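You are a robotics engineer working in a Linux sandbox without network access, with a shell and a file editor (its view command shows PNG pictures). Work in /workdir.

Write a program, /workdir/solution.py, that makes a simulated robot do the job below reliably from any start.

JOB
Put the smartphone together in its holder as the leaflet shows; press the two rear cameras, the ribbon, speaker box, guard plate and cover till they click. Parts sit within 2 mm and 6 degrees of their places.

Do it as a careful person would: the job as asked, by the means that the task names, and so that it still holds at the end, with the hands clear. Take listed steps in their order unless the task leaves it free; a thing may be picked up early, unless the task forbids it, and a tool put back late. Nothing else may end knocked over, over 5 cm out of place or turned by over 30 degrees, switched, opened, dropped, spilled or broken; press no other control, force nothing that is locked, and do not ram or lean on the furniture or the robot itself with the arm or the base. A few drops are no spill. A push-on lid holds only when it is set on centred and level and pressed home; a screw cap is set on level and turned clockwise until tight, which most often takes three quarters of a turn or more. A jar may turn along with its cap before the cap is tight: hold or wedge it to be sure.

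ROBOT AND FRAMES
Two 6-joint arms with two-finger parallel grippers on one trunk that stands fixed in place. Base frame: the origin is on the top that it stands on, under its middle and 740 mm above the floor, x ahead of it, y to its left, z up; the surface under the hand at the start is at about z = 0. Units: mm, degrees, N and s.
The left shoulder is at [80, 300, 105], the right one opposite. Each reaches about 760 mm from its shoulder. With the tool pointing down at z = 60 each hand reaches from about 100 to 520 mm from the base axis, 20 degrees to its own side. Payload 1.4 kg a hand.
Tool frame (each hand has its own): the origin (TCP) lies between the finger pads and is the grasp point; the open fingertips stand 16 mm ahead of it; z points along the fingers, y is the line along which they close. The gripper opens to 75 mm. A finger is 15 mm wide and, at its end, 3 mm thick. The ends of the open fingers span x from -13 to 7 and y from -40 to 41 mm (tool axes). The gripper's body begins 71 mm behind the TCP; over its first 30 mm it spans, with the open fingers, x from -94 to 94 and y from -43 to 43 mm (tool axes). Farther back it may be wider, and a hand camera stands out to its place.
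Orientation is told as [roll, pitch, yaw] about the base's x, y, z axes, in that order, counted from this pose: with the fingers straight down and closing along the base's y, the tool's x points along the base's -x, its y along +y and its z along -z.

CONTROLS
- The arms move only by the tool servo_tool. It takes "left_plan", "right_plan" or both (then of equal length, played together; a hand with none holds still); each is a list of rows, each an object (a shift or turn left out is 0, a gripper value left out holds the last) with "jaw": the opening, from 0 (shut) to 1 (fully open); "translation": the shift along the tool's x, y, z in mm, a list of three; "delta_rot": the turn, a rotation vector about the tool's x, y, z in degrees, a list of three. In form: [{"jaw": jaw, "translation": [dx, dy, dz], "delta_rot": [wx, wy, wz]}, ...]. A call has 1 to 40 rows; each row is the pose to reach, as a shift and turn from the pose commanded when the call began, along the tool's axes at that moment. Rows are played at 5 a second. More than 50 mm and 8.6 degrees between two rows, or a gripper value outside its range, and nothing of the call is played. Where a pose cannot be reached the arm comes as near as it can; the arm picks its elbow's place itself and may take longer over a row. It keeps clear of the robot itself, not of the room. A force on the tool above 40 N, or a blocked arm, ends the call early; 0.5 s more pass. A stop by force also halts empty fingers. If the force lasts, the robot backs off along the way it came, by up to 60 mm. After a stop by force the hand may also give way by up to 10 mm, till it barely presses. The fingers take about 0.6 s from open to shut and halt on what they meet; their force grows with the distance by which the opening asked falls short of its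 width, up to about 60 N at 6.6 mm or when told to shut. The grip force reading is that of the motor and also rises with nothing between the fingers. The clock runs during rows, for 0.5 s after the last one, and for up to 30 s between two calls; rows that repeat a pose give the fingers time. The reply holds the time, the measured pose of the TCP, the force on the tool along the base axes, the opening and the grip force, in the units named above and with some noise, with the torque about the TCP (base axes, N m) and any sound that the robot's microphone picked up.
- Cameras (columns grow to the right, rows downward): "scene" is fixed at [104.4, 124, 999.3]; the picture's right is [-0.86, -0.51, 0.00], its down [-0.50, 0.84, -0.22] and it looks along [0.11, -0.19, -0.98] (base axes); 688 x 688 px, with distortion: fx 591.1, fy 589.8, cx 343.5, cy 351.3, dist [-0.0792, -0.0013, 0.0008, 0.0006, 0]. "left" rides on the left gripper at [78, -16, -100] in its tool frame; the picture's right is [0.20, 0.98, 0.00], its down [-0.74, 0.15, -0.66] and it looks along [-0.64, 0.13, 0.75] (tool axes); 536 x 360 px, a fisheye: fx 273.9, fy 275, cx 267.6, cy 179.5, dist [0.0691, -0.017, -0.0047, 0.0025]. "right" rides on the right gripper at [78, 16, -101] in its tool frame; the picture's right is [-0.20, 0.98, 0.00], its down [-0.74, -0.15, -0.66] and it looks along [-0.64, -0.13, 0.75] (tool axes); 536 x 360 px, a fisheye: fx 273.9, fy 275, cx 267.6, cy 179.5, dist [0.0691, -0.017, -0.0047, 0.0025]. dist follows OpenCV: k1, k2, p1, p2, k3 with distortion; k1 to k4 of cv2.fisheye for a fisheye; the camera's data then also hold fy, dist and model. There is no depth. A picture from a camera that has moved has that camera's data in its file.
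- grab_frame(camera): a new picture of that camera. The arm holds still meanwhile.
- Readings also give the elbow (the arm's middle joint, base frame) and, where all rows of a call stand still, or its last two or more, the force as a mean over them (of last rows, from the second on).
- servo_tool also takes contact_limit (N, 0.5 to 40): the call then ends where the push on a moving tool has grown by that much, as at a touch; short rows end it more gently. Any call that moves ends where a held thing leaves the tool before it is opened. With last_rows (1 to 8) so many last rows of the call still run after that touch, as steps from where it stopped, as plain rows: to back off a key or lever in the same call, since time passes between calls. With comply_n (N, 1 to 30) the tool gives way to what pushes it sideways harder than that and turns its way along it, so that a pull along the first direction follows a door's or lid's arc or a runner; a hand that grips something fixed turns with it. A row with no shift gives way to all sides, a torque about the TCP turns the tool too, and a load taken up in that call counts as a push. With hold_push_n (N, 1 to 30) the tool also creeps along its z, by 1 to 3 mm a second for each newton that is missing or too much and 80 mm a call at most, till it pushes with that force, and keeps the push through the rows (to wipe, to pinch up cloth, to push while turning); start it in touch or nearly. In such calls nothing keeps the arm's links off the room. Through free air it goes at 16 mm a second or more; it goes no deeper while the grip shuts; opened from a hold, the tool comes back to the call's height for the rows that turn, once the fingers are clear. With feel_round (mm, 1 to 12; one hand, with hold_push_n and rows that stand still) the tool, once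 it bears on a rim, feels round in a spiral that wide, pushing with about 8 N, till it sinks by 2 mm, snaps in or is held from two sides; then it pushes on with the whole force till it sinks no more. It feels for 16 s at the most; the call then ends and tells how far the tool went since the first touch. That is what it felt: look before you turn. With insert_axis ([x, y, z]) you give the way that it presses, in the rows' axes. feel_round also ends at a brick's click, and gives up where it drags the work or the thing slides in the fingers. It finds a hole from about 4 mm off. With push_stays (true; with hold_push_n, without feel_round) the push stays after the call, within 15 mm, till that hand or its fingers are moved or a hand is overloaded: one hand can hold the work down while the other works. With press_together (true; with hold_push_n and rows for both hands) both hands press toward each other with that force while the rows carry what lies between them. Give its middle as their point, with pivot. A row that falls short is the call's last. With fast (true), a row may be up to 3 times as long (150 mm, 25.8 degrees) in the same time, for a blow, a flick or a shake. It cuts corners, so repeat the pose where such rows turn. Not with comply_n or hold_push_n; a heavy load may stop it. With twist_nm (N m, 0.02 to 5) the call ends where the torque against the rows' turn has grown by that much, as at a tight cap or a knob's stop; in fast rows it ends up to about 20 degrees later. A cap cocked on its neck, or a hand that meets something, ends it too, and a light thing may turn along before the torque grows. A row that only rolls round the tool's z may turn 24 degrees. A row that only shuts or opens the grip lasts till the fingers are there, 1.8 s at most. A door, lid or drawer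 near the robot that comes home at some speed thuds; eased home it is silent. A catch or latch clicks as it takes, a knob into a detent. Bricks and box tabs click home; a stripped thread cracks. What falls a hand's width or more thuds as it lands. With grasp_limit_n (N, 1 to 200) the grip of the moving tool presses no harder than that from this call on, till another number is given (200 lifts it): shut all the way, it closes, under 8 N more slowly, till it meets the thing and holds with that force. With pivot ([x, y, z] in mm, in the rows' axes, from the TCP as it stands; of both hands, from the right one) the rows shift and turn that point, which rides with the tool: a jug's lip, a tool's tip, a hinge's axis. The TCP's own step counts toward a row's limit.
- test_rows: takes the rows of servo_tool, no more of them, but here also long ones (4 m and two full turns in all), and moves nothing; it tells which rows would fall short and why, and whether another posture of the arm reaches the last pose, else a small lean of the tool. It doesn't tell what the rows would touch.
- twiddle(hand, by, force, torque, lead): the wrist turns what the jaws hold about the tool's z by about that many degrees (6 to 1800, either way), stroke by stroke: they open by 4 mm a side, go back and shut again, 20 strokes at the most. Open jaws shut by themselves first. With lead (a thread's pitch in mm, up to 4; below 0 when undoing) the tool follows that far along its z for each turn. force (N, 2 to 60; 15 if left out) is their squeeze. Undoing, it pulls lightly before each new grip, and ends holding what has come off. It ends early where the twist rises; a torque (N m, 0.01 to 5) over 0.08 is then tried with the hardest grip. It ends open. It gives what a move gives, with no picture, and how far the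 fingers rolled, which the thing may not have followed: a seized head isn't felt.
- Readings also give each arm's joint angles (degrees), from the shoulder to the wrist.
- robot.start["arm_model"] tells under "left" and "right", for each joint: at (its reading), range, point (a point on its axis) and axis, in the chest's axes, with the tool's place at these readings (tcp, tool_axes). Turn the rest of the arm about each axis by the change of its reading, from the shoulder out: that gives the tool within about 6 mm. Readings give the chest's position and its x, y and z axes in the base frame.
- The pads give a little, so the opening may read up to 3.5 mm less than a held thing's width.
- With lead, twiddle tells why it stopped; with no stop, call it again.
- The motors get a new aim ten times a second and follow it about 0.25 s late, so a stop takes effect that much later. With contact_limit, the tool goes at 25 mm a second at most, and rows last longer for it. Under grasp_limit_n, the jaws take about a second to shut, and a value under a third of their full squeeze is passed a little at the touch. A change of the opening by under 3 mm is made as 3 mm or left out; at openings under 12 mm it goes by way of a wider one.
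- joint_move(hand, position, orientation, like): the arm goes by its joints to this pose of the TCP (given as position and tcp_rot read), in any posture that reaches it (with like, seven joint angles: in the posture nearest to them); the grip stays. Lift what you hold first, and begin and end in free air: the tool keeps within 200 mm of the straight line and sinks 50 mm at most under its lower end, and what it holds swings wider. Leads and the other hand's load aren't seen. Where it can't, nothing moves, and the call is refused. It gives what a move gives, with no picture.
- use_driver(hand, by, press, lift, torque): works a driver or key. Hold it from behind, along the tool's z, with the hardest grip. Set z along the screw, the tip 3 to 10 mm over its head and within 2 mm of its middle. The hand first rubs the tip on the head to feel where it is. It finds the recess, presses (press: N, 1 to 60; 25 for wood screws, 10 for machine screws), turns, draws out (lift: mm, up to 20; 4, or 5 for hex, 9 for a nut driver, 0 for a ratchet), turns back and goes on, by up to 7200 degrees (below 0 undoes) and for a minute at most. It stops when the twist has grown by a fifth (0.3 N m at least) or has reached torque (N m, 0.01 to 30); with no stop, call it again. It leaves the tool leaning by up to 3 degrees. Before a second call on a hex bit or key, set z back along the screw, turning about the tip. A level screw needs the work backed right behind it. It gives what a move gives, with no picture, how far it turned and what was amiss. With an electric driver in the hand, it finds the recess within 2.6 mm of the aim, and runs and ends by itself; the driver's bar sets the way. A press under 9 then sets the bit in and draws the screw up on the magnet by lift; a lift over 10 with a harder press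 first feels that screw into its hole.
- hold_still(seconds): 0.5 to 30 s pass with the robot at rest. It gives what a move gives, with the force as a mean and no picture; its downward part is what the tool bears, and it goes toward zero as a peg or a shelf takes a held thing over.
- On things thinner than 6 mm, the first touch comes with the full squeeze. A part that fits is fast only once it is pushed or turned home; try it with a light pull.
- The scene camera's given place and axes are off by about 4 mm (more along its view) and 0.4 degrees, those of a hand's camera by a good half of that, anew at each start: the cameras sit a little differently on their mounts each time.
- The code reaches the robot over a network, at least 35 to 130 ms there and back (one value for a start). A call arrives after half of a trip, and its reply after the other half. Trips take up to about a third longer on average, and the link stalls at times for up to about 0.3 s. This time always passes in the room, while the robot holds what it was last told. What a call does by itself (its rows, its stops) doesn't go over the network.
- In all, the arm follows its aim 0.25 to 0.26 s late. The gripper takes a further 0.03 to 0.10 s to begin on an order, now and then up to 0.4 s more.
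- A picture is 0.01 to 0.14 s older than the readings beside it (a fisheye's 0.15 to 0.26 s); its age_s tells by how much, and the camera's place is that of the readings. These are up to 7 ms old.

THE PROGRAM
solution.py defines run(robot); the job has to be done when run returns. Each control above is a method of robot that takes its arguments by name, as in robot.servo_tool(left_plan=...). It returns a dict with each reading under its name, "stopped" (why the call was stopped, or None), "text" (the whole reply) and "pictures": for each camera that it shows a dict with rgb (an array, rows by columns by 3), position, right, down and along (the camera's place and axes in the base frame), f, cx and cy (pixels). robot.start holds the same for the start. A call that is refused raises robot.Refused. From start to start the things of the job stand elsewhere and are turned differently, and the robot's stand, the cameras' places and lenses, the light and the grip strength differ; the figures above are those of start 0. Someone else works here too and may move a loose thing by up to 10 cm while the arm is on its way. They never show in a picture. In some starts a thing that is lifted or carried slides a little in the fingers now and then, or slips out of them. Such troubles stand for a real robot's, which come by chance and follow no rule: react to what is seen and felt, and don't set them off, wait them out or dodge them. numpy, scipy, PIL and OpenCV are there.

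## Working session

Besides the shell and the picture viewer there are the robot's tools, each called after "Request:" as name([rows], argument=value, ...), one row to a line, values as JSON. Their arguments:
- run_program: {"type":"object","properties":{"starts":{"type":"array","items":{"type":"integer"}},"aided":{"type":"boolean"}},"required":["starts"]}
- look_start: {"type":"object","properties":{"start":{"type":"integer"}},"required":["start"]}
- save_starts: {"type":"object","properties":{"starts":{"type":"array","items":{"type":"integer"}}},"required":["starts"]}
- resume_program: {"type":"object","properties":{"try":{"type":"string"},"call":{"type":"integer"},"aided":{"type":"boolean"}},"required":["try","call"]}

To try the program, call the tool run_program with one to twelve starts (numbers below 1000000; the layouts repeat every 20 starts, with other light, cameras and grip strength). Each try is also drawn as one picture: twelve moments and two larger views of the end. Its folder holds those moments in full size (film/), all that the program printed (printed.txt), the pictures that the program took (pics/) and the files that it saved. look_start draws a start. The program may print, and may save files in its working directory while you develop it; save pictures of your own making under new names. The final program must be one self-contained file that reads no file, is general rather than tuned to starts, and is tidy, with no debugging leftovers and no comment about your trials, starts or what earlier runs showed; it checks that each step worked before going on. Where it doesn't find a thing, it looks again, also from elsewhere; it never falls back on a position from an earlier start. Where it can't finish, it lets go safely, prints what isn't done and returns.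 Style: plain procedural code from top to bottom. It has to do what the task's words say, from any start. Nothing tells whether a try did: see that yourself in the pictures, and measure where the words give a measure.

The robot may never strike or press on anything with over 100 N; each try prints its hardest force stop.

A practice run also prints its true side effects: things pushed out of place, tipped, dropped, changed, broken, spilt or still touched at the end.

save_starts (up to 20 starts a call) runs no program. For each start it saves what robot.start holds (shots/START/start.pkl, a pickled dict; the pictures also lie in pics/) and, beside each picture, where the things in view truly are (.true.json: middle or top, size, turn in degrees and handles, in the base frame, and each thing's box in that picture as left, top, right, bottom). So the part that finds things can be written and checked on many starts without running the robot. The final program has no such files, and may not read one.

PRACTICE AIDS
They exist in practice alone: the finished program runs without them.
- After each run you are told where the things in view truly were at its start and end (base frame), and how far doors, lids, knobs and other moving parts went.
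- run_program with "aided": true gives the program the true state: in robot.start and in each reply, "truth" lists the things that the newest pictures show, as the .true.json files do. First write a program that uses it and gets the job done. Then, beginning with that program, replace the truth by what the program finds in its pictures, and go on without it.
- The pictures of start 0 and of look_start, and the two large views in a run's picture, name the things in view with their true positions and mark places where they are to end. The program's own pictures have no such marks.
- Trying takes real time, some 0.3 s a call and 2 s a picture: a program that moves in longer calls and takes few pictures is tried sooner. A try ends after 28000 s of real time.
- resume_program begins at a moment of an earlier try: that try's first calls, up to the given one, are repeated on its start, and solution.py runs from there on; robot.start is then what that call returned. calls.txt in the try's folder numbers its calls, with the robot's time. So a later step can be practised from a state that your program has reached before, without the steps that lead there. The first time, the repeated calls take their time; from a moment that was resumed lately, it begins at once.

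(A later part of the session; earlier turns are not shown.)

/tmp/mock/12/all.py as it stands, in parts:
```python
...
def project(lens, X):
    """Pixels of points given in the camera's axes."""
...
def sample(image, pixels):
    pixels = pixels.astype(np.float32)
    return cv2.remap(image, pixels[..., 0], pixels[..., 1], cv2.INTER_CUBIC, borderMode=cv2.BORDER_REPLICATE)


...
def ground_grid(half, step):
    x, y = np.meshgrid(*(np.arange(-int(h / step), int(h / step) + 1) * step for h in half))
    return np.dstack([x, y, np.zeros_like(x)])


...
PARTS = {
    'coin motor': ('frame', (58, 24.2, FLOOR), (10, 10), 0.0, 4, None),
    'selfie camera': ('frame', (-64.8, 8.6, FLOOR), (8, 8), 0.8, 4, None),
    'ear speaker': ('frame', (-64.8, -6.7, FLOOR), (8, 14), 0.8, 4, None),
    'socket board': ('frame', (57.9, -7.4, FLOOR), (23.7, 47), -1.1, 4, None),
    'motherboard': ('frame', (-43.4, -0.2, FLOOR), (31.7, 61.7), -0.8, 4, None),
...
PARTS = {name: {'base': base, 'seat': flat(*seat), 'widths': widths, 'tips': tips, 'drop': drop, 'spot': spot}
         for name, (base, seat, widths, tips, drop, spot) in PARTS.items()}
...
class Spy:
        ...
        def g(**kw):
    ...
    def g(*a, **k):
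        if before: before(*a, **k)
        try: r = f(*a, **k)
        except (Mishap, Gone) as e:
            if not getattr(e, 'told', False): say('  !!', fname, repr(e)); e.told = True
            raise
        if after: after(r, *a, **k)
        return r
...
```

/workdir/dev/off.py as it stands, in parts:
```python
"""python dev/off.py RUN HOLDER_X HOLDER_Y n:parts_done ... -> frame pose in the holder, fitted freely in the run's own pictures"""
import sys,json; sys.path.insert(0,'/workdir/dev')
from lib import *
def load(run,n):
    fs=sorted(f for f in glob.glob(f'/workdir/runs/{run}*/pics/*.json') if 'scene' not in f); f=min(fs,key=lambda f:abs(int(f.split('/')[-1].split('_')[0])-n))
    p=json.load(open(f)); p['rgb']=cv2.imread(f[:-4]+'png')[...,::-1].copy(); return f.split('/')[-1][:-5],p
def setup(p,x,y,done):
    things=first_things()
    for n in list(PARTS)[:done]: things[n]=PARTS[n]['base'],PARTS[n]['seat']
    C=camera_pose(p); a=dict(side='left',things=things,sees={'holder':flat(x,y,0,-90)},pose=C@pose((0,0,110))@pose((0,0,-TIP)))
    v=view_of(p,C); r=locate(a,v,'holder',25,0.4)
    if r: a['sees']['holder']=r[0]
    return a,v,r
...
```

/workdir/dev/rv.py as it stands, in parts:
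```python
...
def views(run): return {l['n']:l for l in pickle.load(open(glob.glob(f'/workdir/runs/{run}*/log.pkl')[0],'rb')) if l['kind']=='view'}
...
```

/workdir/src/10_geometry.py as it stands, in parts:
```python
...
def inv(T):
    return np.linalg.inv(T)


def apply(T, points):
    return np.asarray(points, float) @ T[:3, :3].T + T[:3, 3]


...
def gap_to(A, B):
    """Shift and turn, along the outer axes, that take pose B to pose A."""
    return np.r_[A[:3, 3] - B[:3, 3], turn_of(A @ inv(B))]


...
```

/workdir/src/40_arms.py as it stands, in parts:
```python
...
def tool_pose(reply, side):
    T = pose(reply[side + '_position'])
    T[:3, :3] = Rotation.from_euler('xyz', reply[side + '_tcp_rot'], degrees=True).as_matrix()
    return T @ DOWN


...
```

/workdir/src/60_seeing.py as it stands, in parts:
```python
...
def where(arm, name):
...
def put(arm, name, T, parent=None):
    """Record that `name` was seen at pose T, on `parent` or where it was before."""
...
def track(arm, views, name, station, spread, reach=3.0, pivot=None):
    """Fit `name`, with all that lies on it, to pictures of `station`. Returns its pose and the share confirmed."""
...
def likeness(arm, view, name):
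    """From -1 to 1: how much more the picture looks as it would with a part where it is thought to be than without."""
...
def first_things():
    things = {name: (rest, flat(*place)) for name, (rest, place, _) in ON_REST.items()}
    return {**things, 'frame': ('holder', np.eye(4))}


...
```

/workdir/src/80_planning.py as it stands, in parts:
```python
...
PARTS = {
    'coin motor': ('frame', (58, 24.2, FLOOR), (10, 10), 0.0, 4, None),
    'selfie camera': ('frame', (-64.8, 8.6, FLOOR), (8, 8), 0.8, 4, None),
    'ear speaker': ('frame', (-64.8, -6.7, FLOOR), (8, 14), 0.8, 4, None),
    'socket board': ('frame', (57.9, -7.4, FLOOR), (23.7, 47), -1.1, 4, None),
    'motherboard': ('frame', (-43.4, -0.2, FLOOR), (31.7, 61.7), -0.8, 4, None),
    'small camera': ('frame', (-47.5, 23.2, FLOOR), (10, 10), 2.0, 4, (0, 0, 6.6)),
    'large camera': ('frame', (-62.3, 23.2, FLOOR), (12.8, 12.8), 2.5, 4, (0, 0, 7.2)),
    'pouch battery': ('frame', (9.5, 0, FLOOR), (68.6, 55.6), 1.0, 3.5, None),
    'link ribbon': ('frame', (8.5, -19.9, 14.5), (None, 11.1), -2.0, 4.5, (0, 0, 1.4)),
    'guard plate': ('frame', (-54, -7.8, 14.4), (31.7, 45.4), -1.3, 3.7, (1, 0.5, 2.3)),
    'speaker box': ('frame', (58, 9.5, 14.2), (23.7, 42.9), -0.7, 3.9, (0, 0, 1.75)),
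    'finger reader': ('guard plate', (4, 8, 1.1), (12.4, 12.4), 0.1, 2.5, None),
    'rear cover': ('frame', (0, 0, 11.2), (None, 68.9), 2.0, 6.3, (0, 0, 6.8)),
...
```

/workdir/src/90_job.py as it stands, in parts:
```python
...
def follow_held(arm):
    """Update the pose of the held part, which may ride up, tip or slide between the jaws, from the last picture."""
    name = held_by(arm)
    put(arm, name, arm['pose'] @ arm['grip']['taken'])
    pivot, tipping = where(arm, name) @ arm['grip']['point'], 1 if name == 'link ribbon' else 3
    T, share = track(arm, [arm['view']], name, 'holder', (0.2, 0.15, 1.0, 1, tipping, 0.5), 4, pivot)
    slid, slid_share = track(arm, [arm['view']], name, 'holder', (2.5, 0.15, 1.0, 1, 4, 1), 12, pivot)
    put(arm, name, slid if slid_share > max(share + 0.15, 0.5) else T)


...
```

View /tmp/a.png

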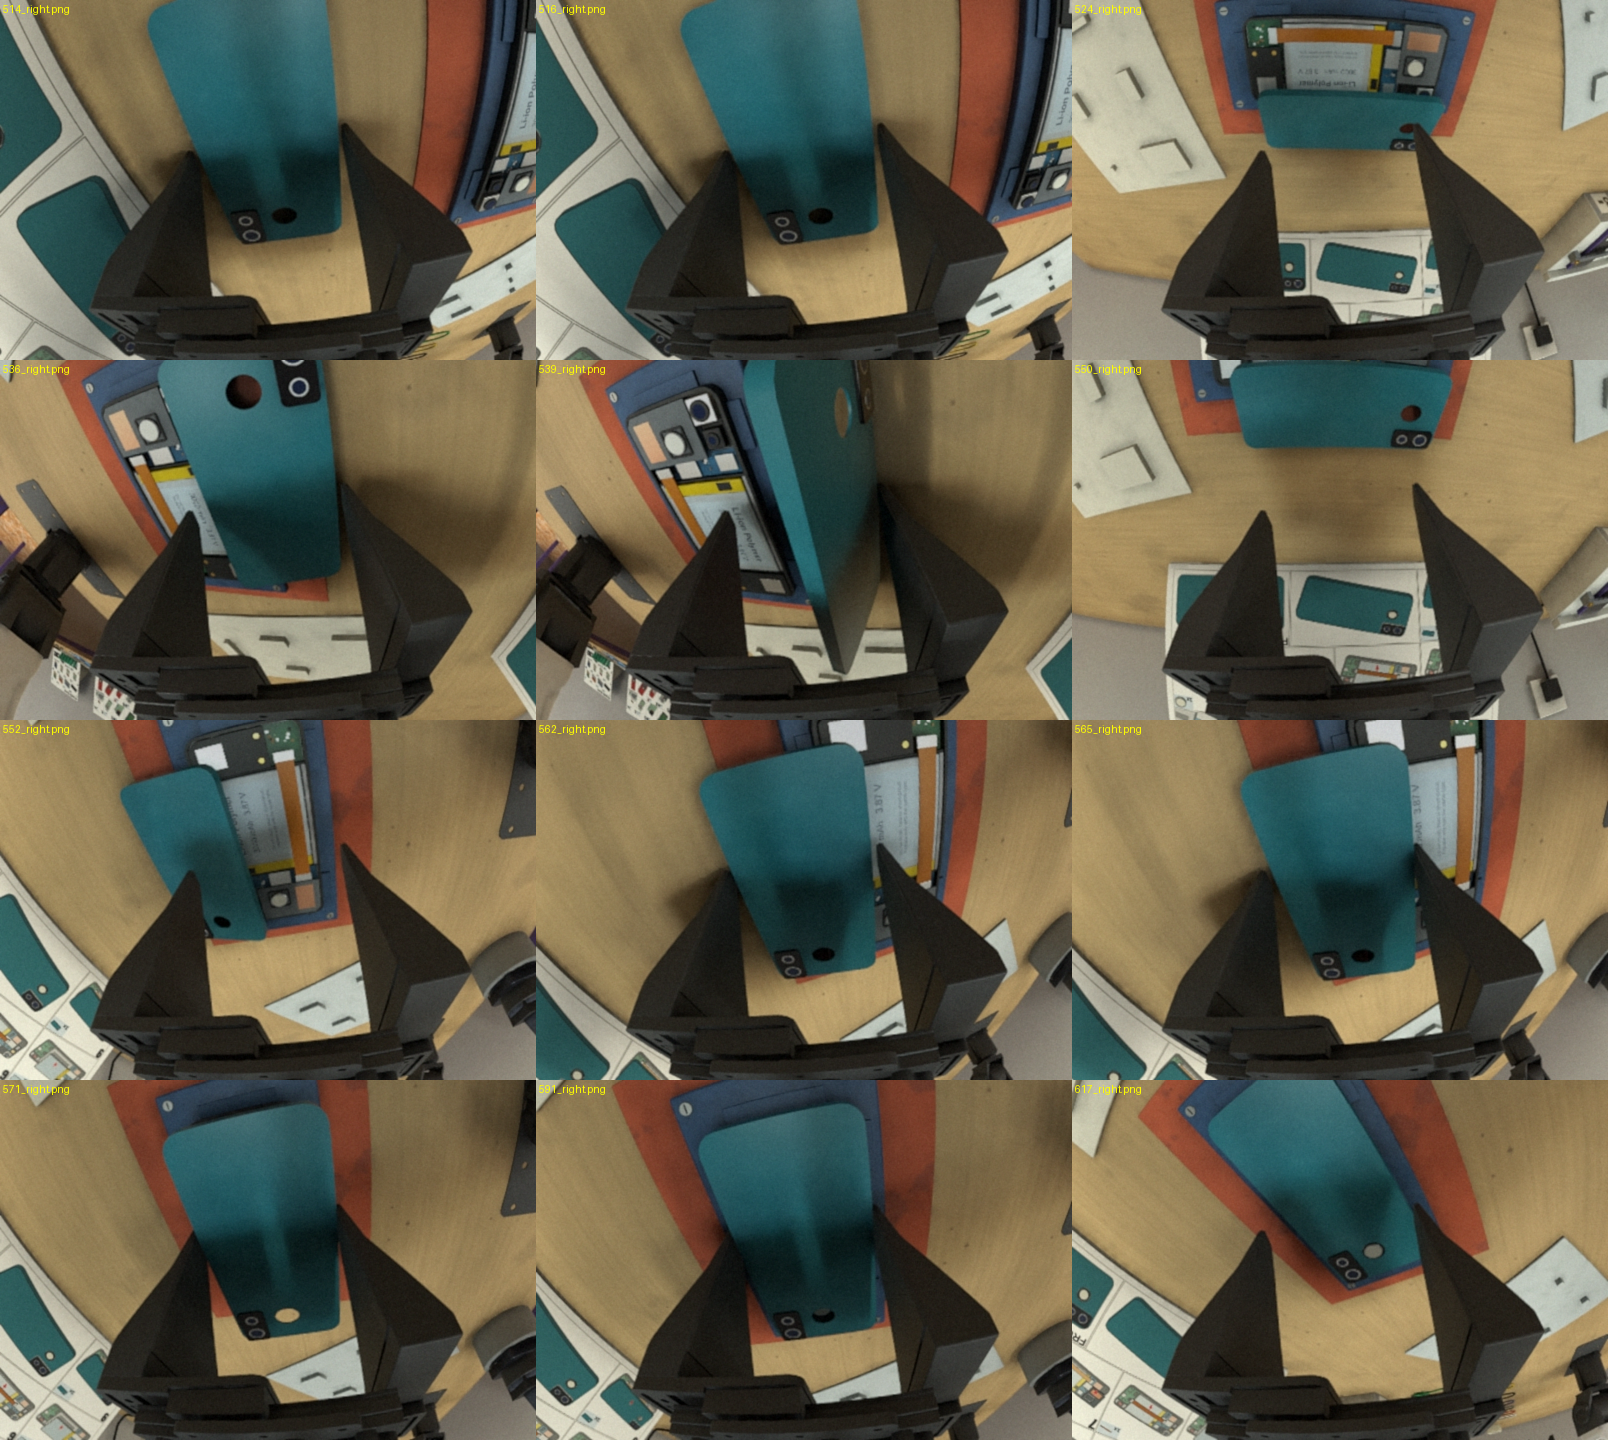

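View /tmp/b.png

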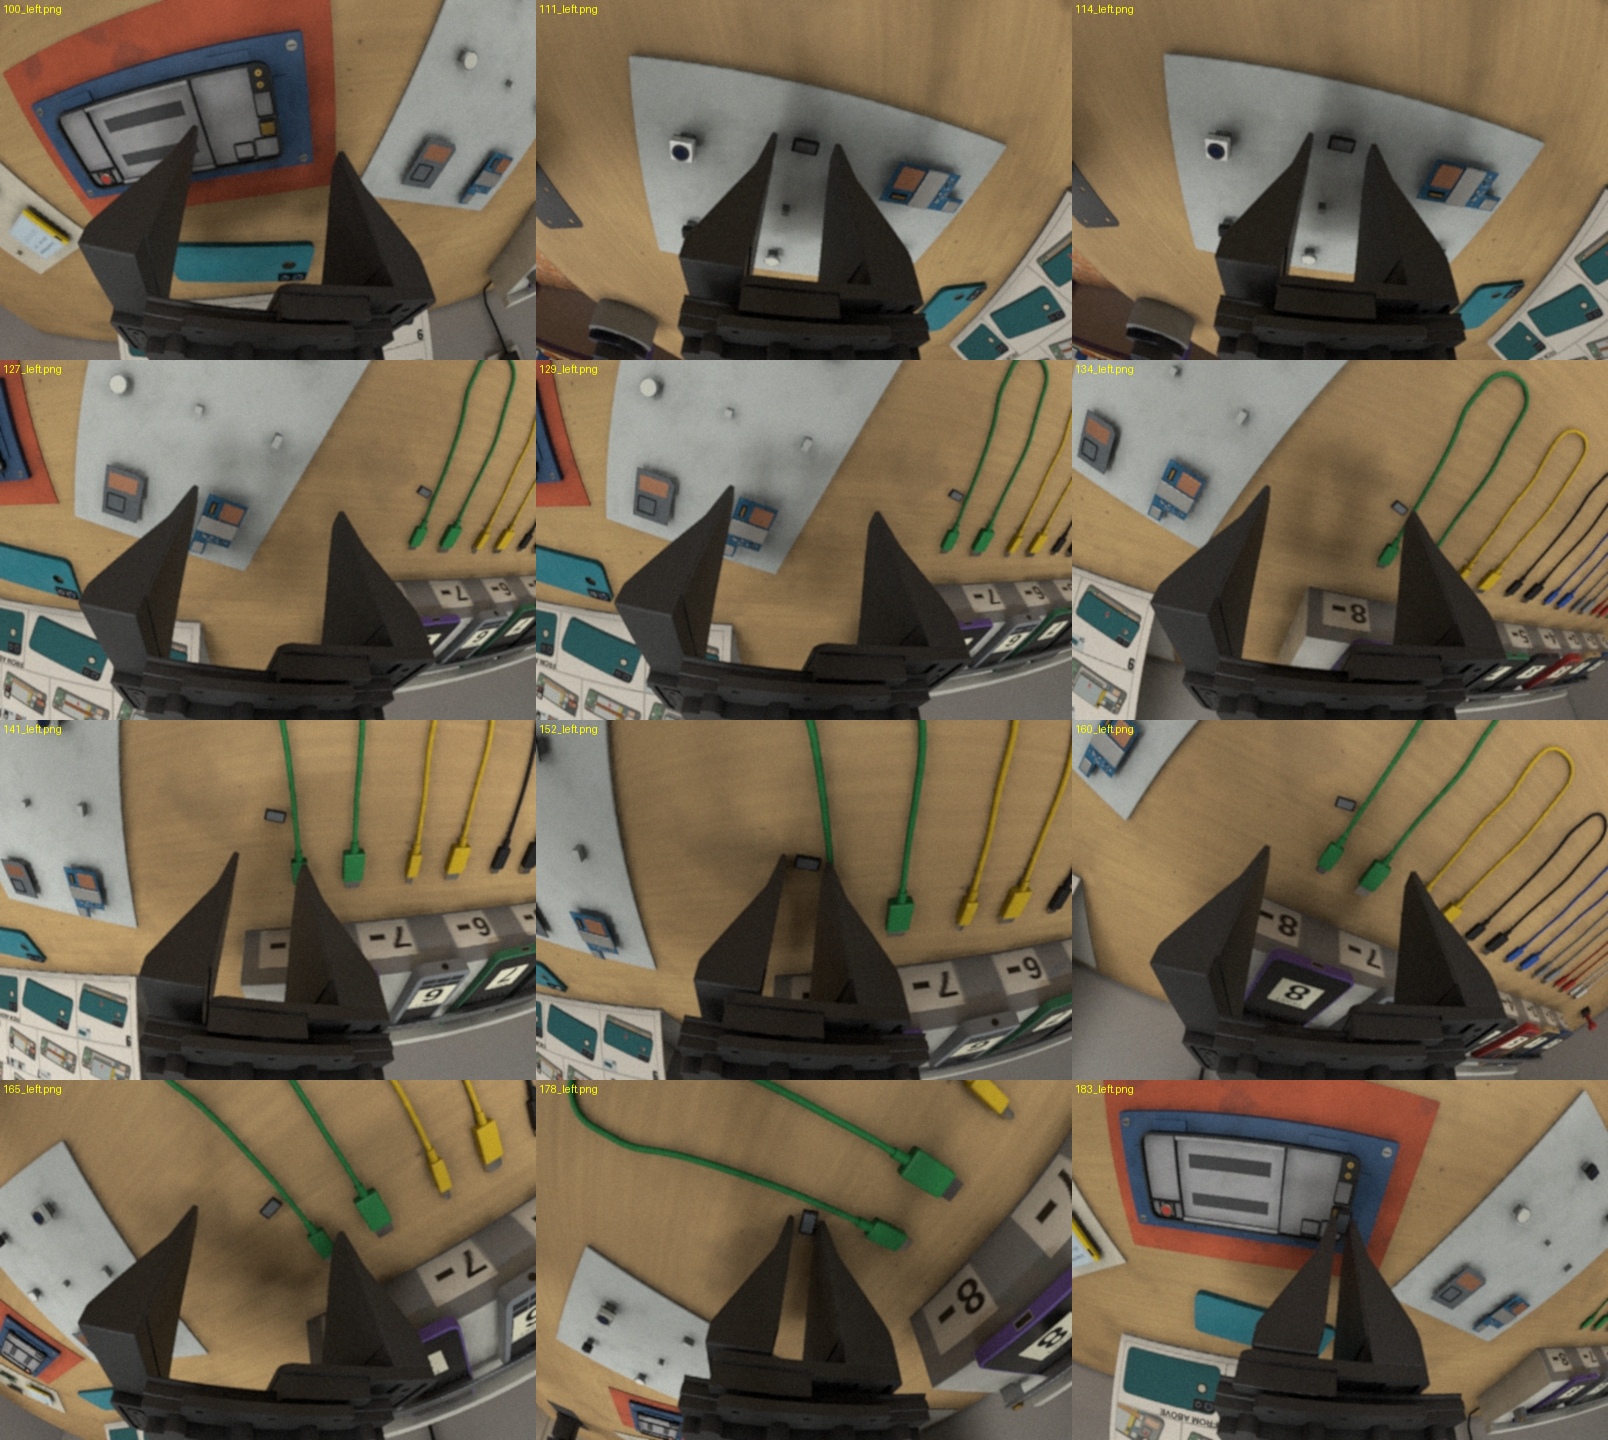

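```bash
cd /workdir && cat > dev/audit.py <<'E'
"""python dev/audit.py RUN X Y -> offsets of the parts from their seats, fitted in the run's own pictures, and top views"""
import sys; sys.path.insert(0,'/workdir/dev')
from off import *
run,x,y=sys.argv[1],float(sys.argv[2]),float(sys.argv[3])
fs=sorted(f for f in glob.glob(f'/workdir/runs/{run}*/pics/*.json') if 'scene' not in f)
cand=[]
for f in fs:
    p=json.load(open(f)); c,al=np.array(p['position']),np.array(p['along']); g=c-al*(c[2]-12)/al[2]
    if c[2]>148 and abs(g[0]-x)<60 and abs(g[1]-y)<100: cand.append(int(f.split('/')[-1].split('_')[0]))
def top(a,v):
    G=ground_grid((80,42),0.25)+(0,0,13.5); at=project(v['lens'],apply(inv(v['camera'])@where(a,'holder'),G))
    return np.clip(sample(v['image'],at),0,255)[::-1]
stage={}
for n in cand:
    f,p=load(run,n); a,v,r=setup(p,x,y,0)
    if not r: continue
    like={}
    for k,name in enumerate(PARTS):
        if name in('coin motor','selfie camera','ear speaker','socket board','motherboard','pouch battery','link ribbon','guard plate','speaker box','finger reader'):
            b={**a,'things':{**first_things(),**{m:(PARTS[m]['base'],PARTS[m]['seat']) for m in list(PARTS)[:k+1]}}}
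            like[name]=likeness(b,v,name)
    stage[n]=like
def best(names,done):
    ns=sorted(stage,key=lambda n:-min(stage[n][m] for m in names))[:2]
    out=[];ims=[];views=[]
    for n in ns:
        f,p=load(run,n); a,v,r=setup(p,x,y,done)
        if not r: continue
        for _ in range(2): put(a,'holder',track(a,[v],'holder','holder',(1,1,1,.5,.5,.5))[0])
        ims.append(top(a,v)); v['camera']=inv(where(a,'holder'))@v['camera']; views.append(v); A=a
    A['sees']['holder']=np.eye(4)
    for name in names:
        for _ in range(2):
            T,s=track(A,views,name,'holder',(1.5,1.5,.3,.3,.3,4),5); put(A,name,T)
        d=gap_to(inv(where(A,PARTS[name]['base'])@PARTS[name]['seat'])@T,np.eye(4))
        out.append('%s %.1fmm %.1fdeg (%.2f)'%(name.split()[0],np.linalg.norm(d[:3]),abs(d[5]),s))
    print(run,ns,'; '.join(out),flush=True)
    return ims[0]
im=np.hstack([best(['coin motor','selfie camera','ear speaker','socket board','motherboard'],5),best(['pouch battery','link ribbon','guard plate','speaker box','finger reader'],12)]).astype(np.uint8).copy()
cv2.putText(im,run[-3:],(3,20),0,0.7,(255,255,0),2); cv2.imwrite(f'/tmp/audit_{run[-3:]}.png',im[...,::-1])
E
export OMP_NUM_THREADS=1; time (printf '%s\n' "043_start903 293 -140" "043_start906 293 -140" "043_start908 293 -240" "043_start910 293 -240" "044_start911 293 -40" "044_start914 293 -90" "044_start917 293 -40" "044_start919 293 -240" "044_start912 293 -90" "044_start904 293 60" "043_start900 293 -40" | timeout 560 xargs -P2 -L1 python dev/audit.py 2>&1 | tail -40)
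```

```text
043_start906 [205, 352] coin 0.3mm 0.0deg (0.55); selfie 0.5mm 1.2deg (0.93); ear 0.6mm 0.5deg (0.89); socket 0.3mm 0.1deg (0.74); motherboard 0.4mm 0.8deg (0.82)
043_start906 [489, 491] pouch 0.2mm 0.0deg (0.89); link 0.0mm 0.5deg (0.90); guard 0.2mm 0.3deg (0.85); speaker 0.7mm 2.7deg (0.76); finger 0.8mm 0.0deg (0.79)
043_start903 [220, 374] coin 0.2mm 0.0deg (0.65); selfie 0.5mm 0.1deg (0.85); ear 0.3mm 0.5deg (0.91); socket 0.3mm 0.2deg (0.76); motherboard 0.5mm 0.1deg (0.75)
043_start903 [527, 529] pouch 0.2mm 0.1deg (0.84); link 0.2mm 0.1deg (0.69); guard 0.2mm 0.2deg (0.76); speaker 0.1mm 0.2deg (0.72); finger 1.0mm 0.0deg (0.74)
043_start910 [214, 398] coin 0.4mm 0.0deg (0.57); selfie 0.3mm 0.0deg (0.89); ear 0.2mm 0.9deg (0.93); socket 0.2mm 0.3deg (0.71); motherboard 0.3mm 0.3deg (0.81)
043_start908 [185, 323] coin 0.3mm 0.0deg (0.55); selfie 0.6mm 0.7deg (0.91); ear 0.2mm 0.4deg (0.85); socket 0.4mm 0.6deg (0.78); motherboard 0.1mm 0.2deg (0.92)
043_start910 [528, 530] pouch 0.3mm 0.1deg (0.96); link 0.2mm 0.2deg (0.66); guard 0.1mm 0.0deg (0.79); speaker 0.0mm 0.2deg (0.74); finger 0.4mm 0.0deg (0.74)
043_start908 [502, 504] pouch 0.1mm 0.0deg (0.89); link 0.1mm 0.2deg (0.77); guard 0.2mm 0.3deg (0.76); speaker 0.2mm 0.1deg (0.84); finger 0.7mm 0.0deg (0.78)
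044_start911 [245, 195] coin 0.5mm 0.0deg (0.49); selfie 0.4mm 0.6deg (0.89); ear 0.4mm 0.1deg (0.93); socket 0.8mm 0.1deg (0.62); motherboard 0.2mm 0.1deg (0.92)
044_start911 [493, 346] pouch 0.3mm 0.1deg (0.91); link 0.1mm 0.0deg (0.45); guard 0.3mm 0.4deg (0.46); speaker 0.2mm 0.4deg (0.68); finger 0.4mm 0.0deg (0.49)
044_start914 [194, 284] coin 2.1mm 0.0deg (0.51); selfie 0.2mm 1.0deg (0.97); ear 0.3mm 0.1deg (0.88); socket 0.1mm 0.2deg (0.49); motherboard 0.3mm 0.5deg (0.82)
044_start914 [368, 383] pouch 0.3mm 0.1deg (0.80); link 1.2mm 0.5deg (0.87); guard 3.0mm 2.7deg (0.17); speaker 2.1mm 0.0deg (0.29); finger 0.9mm 0.0deg (0.24)
044_start917 [259, 403] coin 0.5mm 0.0deg (0.76); selfie 0.9mm 1.2deg (0.83); ear 0.5mm 0.0deg (0.93); socket 0.2mm 0.3deg (0.96); motherboard 0.7mm 0.0deg (0.85)
044_start917 [572, 568] pouch 0.2mm 0.2deg (0.79); link 0.1mm 0.2deg (0.67); guard 0.2mm 0.2deg (0.80); speaker 0.1mm 0.1deg (0.82); finger 0.7mm 0.0deg (0.76)
044_start919 [292, 300] coin 0.5mm 0.0deg (0.60); selfie 0.6mm 0.8deg (0.84); ear 0.5mm 0.0deg (0.90); socket 0.2mm 0.4deg (0.96); motherboard 0.7mm 0.0deg (0.81)
044_start919 [467, 487] pouch 0.1mm 0.0deg (0.99); link 0.2mm 0.1deg (0.90); guard 0.1mm 0.3deg (0.54); speaker 0.3mm 0.4deg (0.60); finger 2.6mm 0.0deg (0.86)
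044_start912 [422, 424] coin 0.4mm 0.0deg (0.70); selfie 0.4mm 0.2deg (0.85); ear 0.4mm 0.5deg (0.93); socket 0.3mm 1.8deg (0.56); motherboard 0.5mm 1.1deg (0.76)
044_start912 [553, 412] pouch 0.3mm 0.1deg (0.82); link 0.1mm 0.2deg (0.24); guard 0.1mm 0.2deg (0.90); speaker 2.3mm 0.2deg (0.41); finger 0.2mm 0.0deg (1.00)
044_start904 [232, 330] coin 2.0mm 0.0deg (0.48); selfie 0.4mm 0.1deg (0.83); ear 0.4mm 0.8deg (0.76); socket 0.2mm 0.0deg (0.68); motherboard 0.3mm 0.3deg (0.76)
044_start904 [603, 605] pouch 0.3mm 0.3deg (0.83); link 0.3mm 1.1deg (0.79); guard 0.2mm 0.4deg (0.70); speaker 1.2mm 1.1deg (0.82); finger 1.4mm 0.0deg (0.71)
043_start900 [235, 275] coin 2.3mm 0.0deg (0.49); selfie 0.4mm 4.5deg (0.97); ear 0.5mm 0.3deg (0.90); socket 0.3mm 0.4deg (0.49); motherboard 0.5mm 0.1deg (0.86)
043_start900 [534, 387] pouch 0.2mm 0.0deg (0.83); link 0.3mm 0.0deg (0.50); guard 0.4mm 0.6deg (0.51); speaker 1.0mm 0.8deg (0.93); finger 0.3mm 0.0deg (0.61)
real	2m52.196s
user	5m19.574s
sys	0m11.322s
```

```bash
cd /workdir && cat > dev/coinv.py <<'E'
import sys; sys.path.insert(0,'/workdir/dev')
from off import *
rows=[]
for run,x,y in [("043_start900",293,-40),("044_start904",293,60),("044_start914",293,-90),("044_start911",293,-40)]:
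    fs=sorted(f for f in glob.glob(f'/workdir/runs/{run}*/pics/*.json') if 'scene' not in f); ims=[]
    for f in fs:
        p=json.load(open(f)); c,al=np.array(p['position']),np.array(p['along']); g=c-al*(c[2]-12)/al[2]; n=int(f.split('/')[-1].split('_')[0])
        if not(c[2]>148 and abs(g[0]-x)<60 and abs(g[1]-y+50)<50 and 55<n<420): continue
        f,p=load(run,n); a,v,r=setup(p,x,y,1)
        if not r: continue
        for _ in range(2): put(a,'holder',track(a,[v],'holder','holder',(1,1,1,.5,.5,.5))[0])
        if likeness(a,v,'coin motor')<0.1: continue
        T,s=track(a,[v],'coin motor','holder',(1,1,.05,.3,.3,4),4); d=gap_to(inv(where(a,'frame')@PARTS['coin motor']['seat'])@T,np.eye(4))
        G=ground_grid((11,11),0.1)+(58,24.2,13.7); at=project(v['lens'],apply(inv(v['camera'])@where(a,'holder'),G))
        im=(np.clip(sample(v['image'],at),0,255)/255)**0.7*255; im=im.astype(np.uint8).copy()
        cv2.circle(im,(110,110),36,(0,255,0),1); cv2.putText(im,f'{run[-3:]}:{n} {np.linalg.norm(d[:2]):.1f}mm {s:.2f}',(3,14),0,0.5,(255,255,0),1); ims.append(im)
    ims=[ims[k] for k in np.unique(np.linspace(0,len(ims)-1,6).astype(int))]
    rows.append(np.hstack(ims+[ims[0]*0]*(6-len(ims))))
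cv2.imwrite('/tmp/coin.png',np.vstack(rows)[...,::-1])
E
OMP_NUM_THREADS=1 timeout 500 python dev/coinv.py; python - <<'E'
import cv2,numpy as np
ims=[cv2.imread(f'/tmp/audit_{n}.png') for n in (903,906,908,910,911,914,917,919,912,904)]
ims=[cv2.resize(i,None,fx=.62,fy=.62,interpolation=cv2.INTER_AREA) for i in ims]
cv2.imwrite('/tmp/audit.png',np.vstack([np.hstack(ims[k:k+2]) for k in range(0,10,2)]))
E
```

```text
(no output)
```

View /tmp/coin.png

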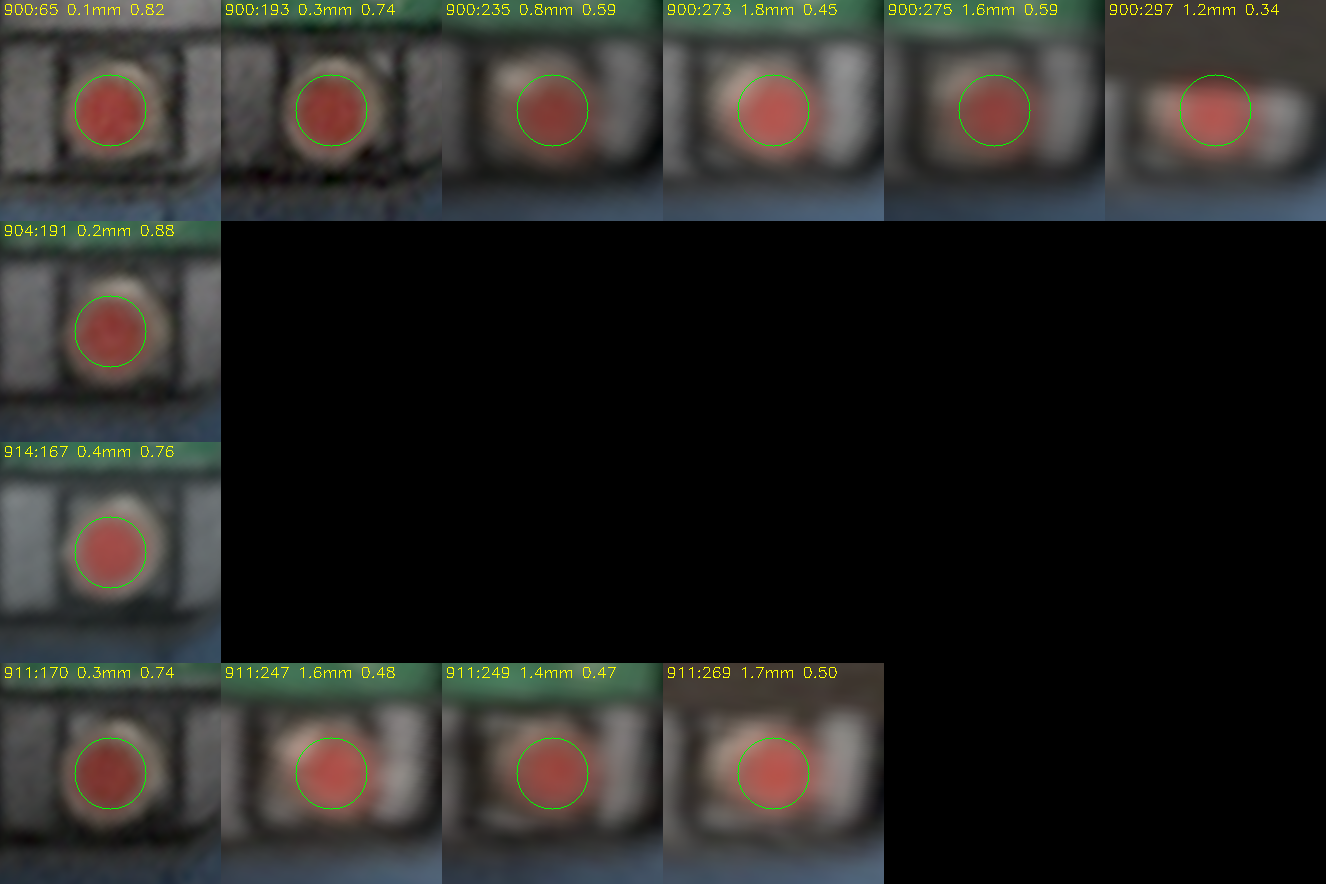

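View /tmp/audit.png

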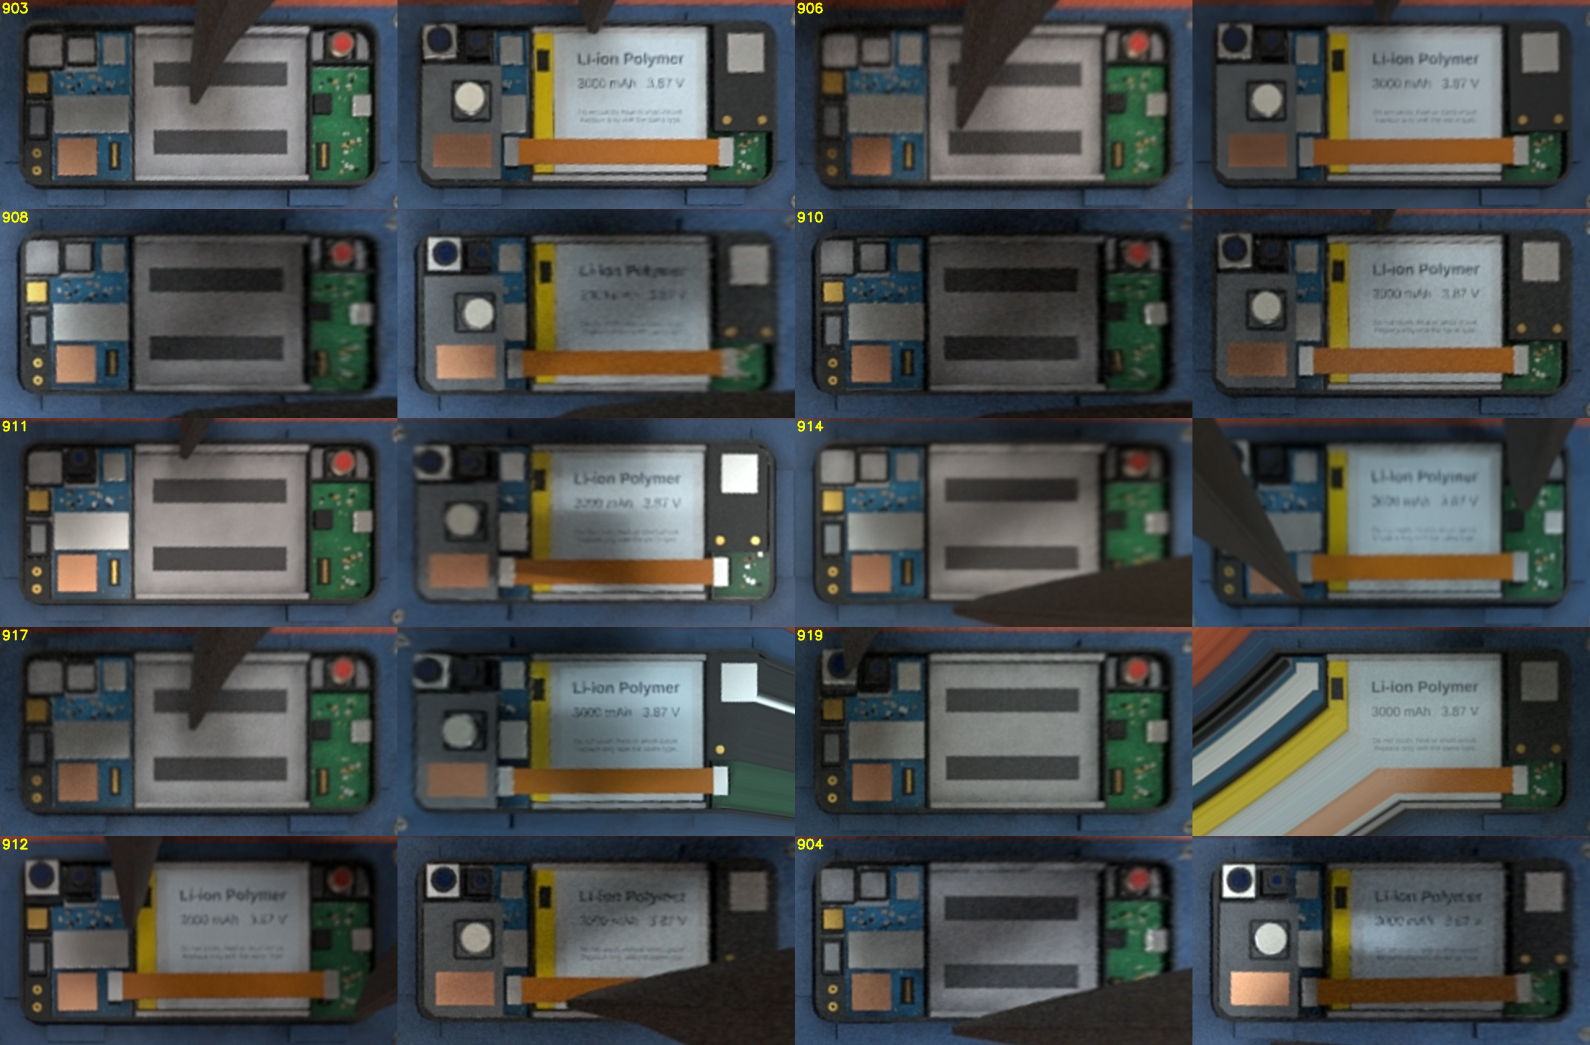

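```bash
cd /workdir && md5sum solution.py runs/043_start900/solution.py runs/044_start904/solution.py && grep -n -i -E "truth|open\(|pickle|imwrite|imread|trial [0-9]|start [0-9]|run [0-9]|debug|TODO" solution.py; grep -n "print(" solution.py; python -c "import ast;ast.parse(open('solution.py').read());print('ok')"
```

```text
559e14539ae8caf27de37f02e43c5fa6  solution.py
559e14539ae8caf27de37f02e43c5fa6  runs/043_start900/solution.py
559e14539ae8caf27de37f02e43c5fa6  runs/044_start904/solution.py
1501:                print('The {} {}; looking for it again.'.format(*trouble.args))
1505:                print(f'Trying the {name} again: {trouble}')
1548:    print('Not in place: ' + ', '.join(to_do) if to_do else 'The phone is put together.')
ok
```

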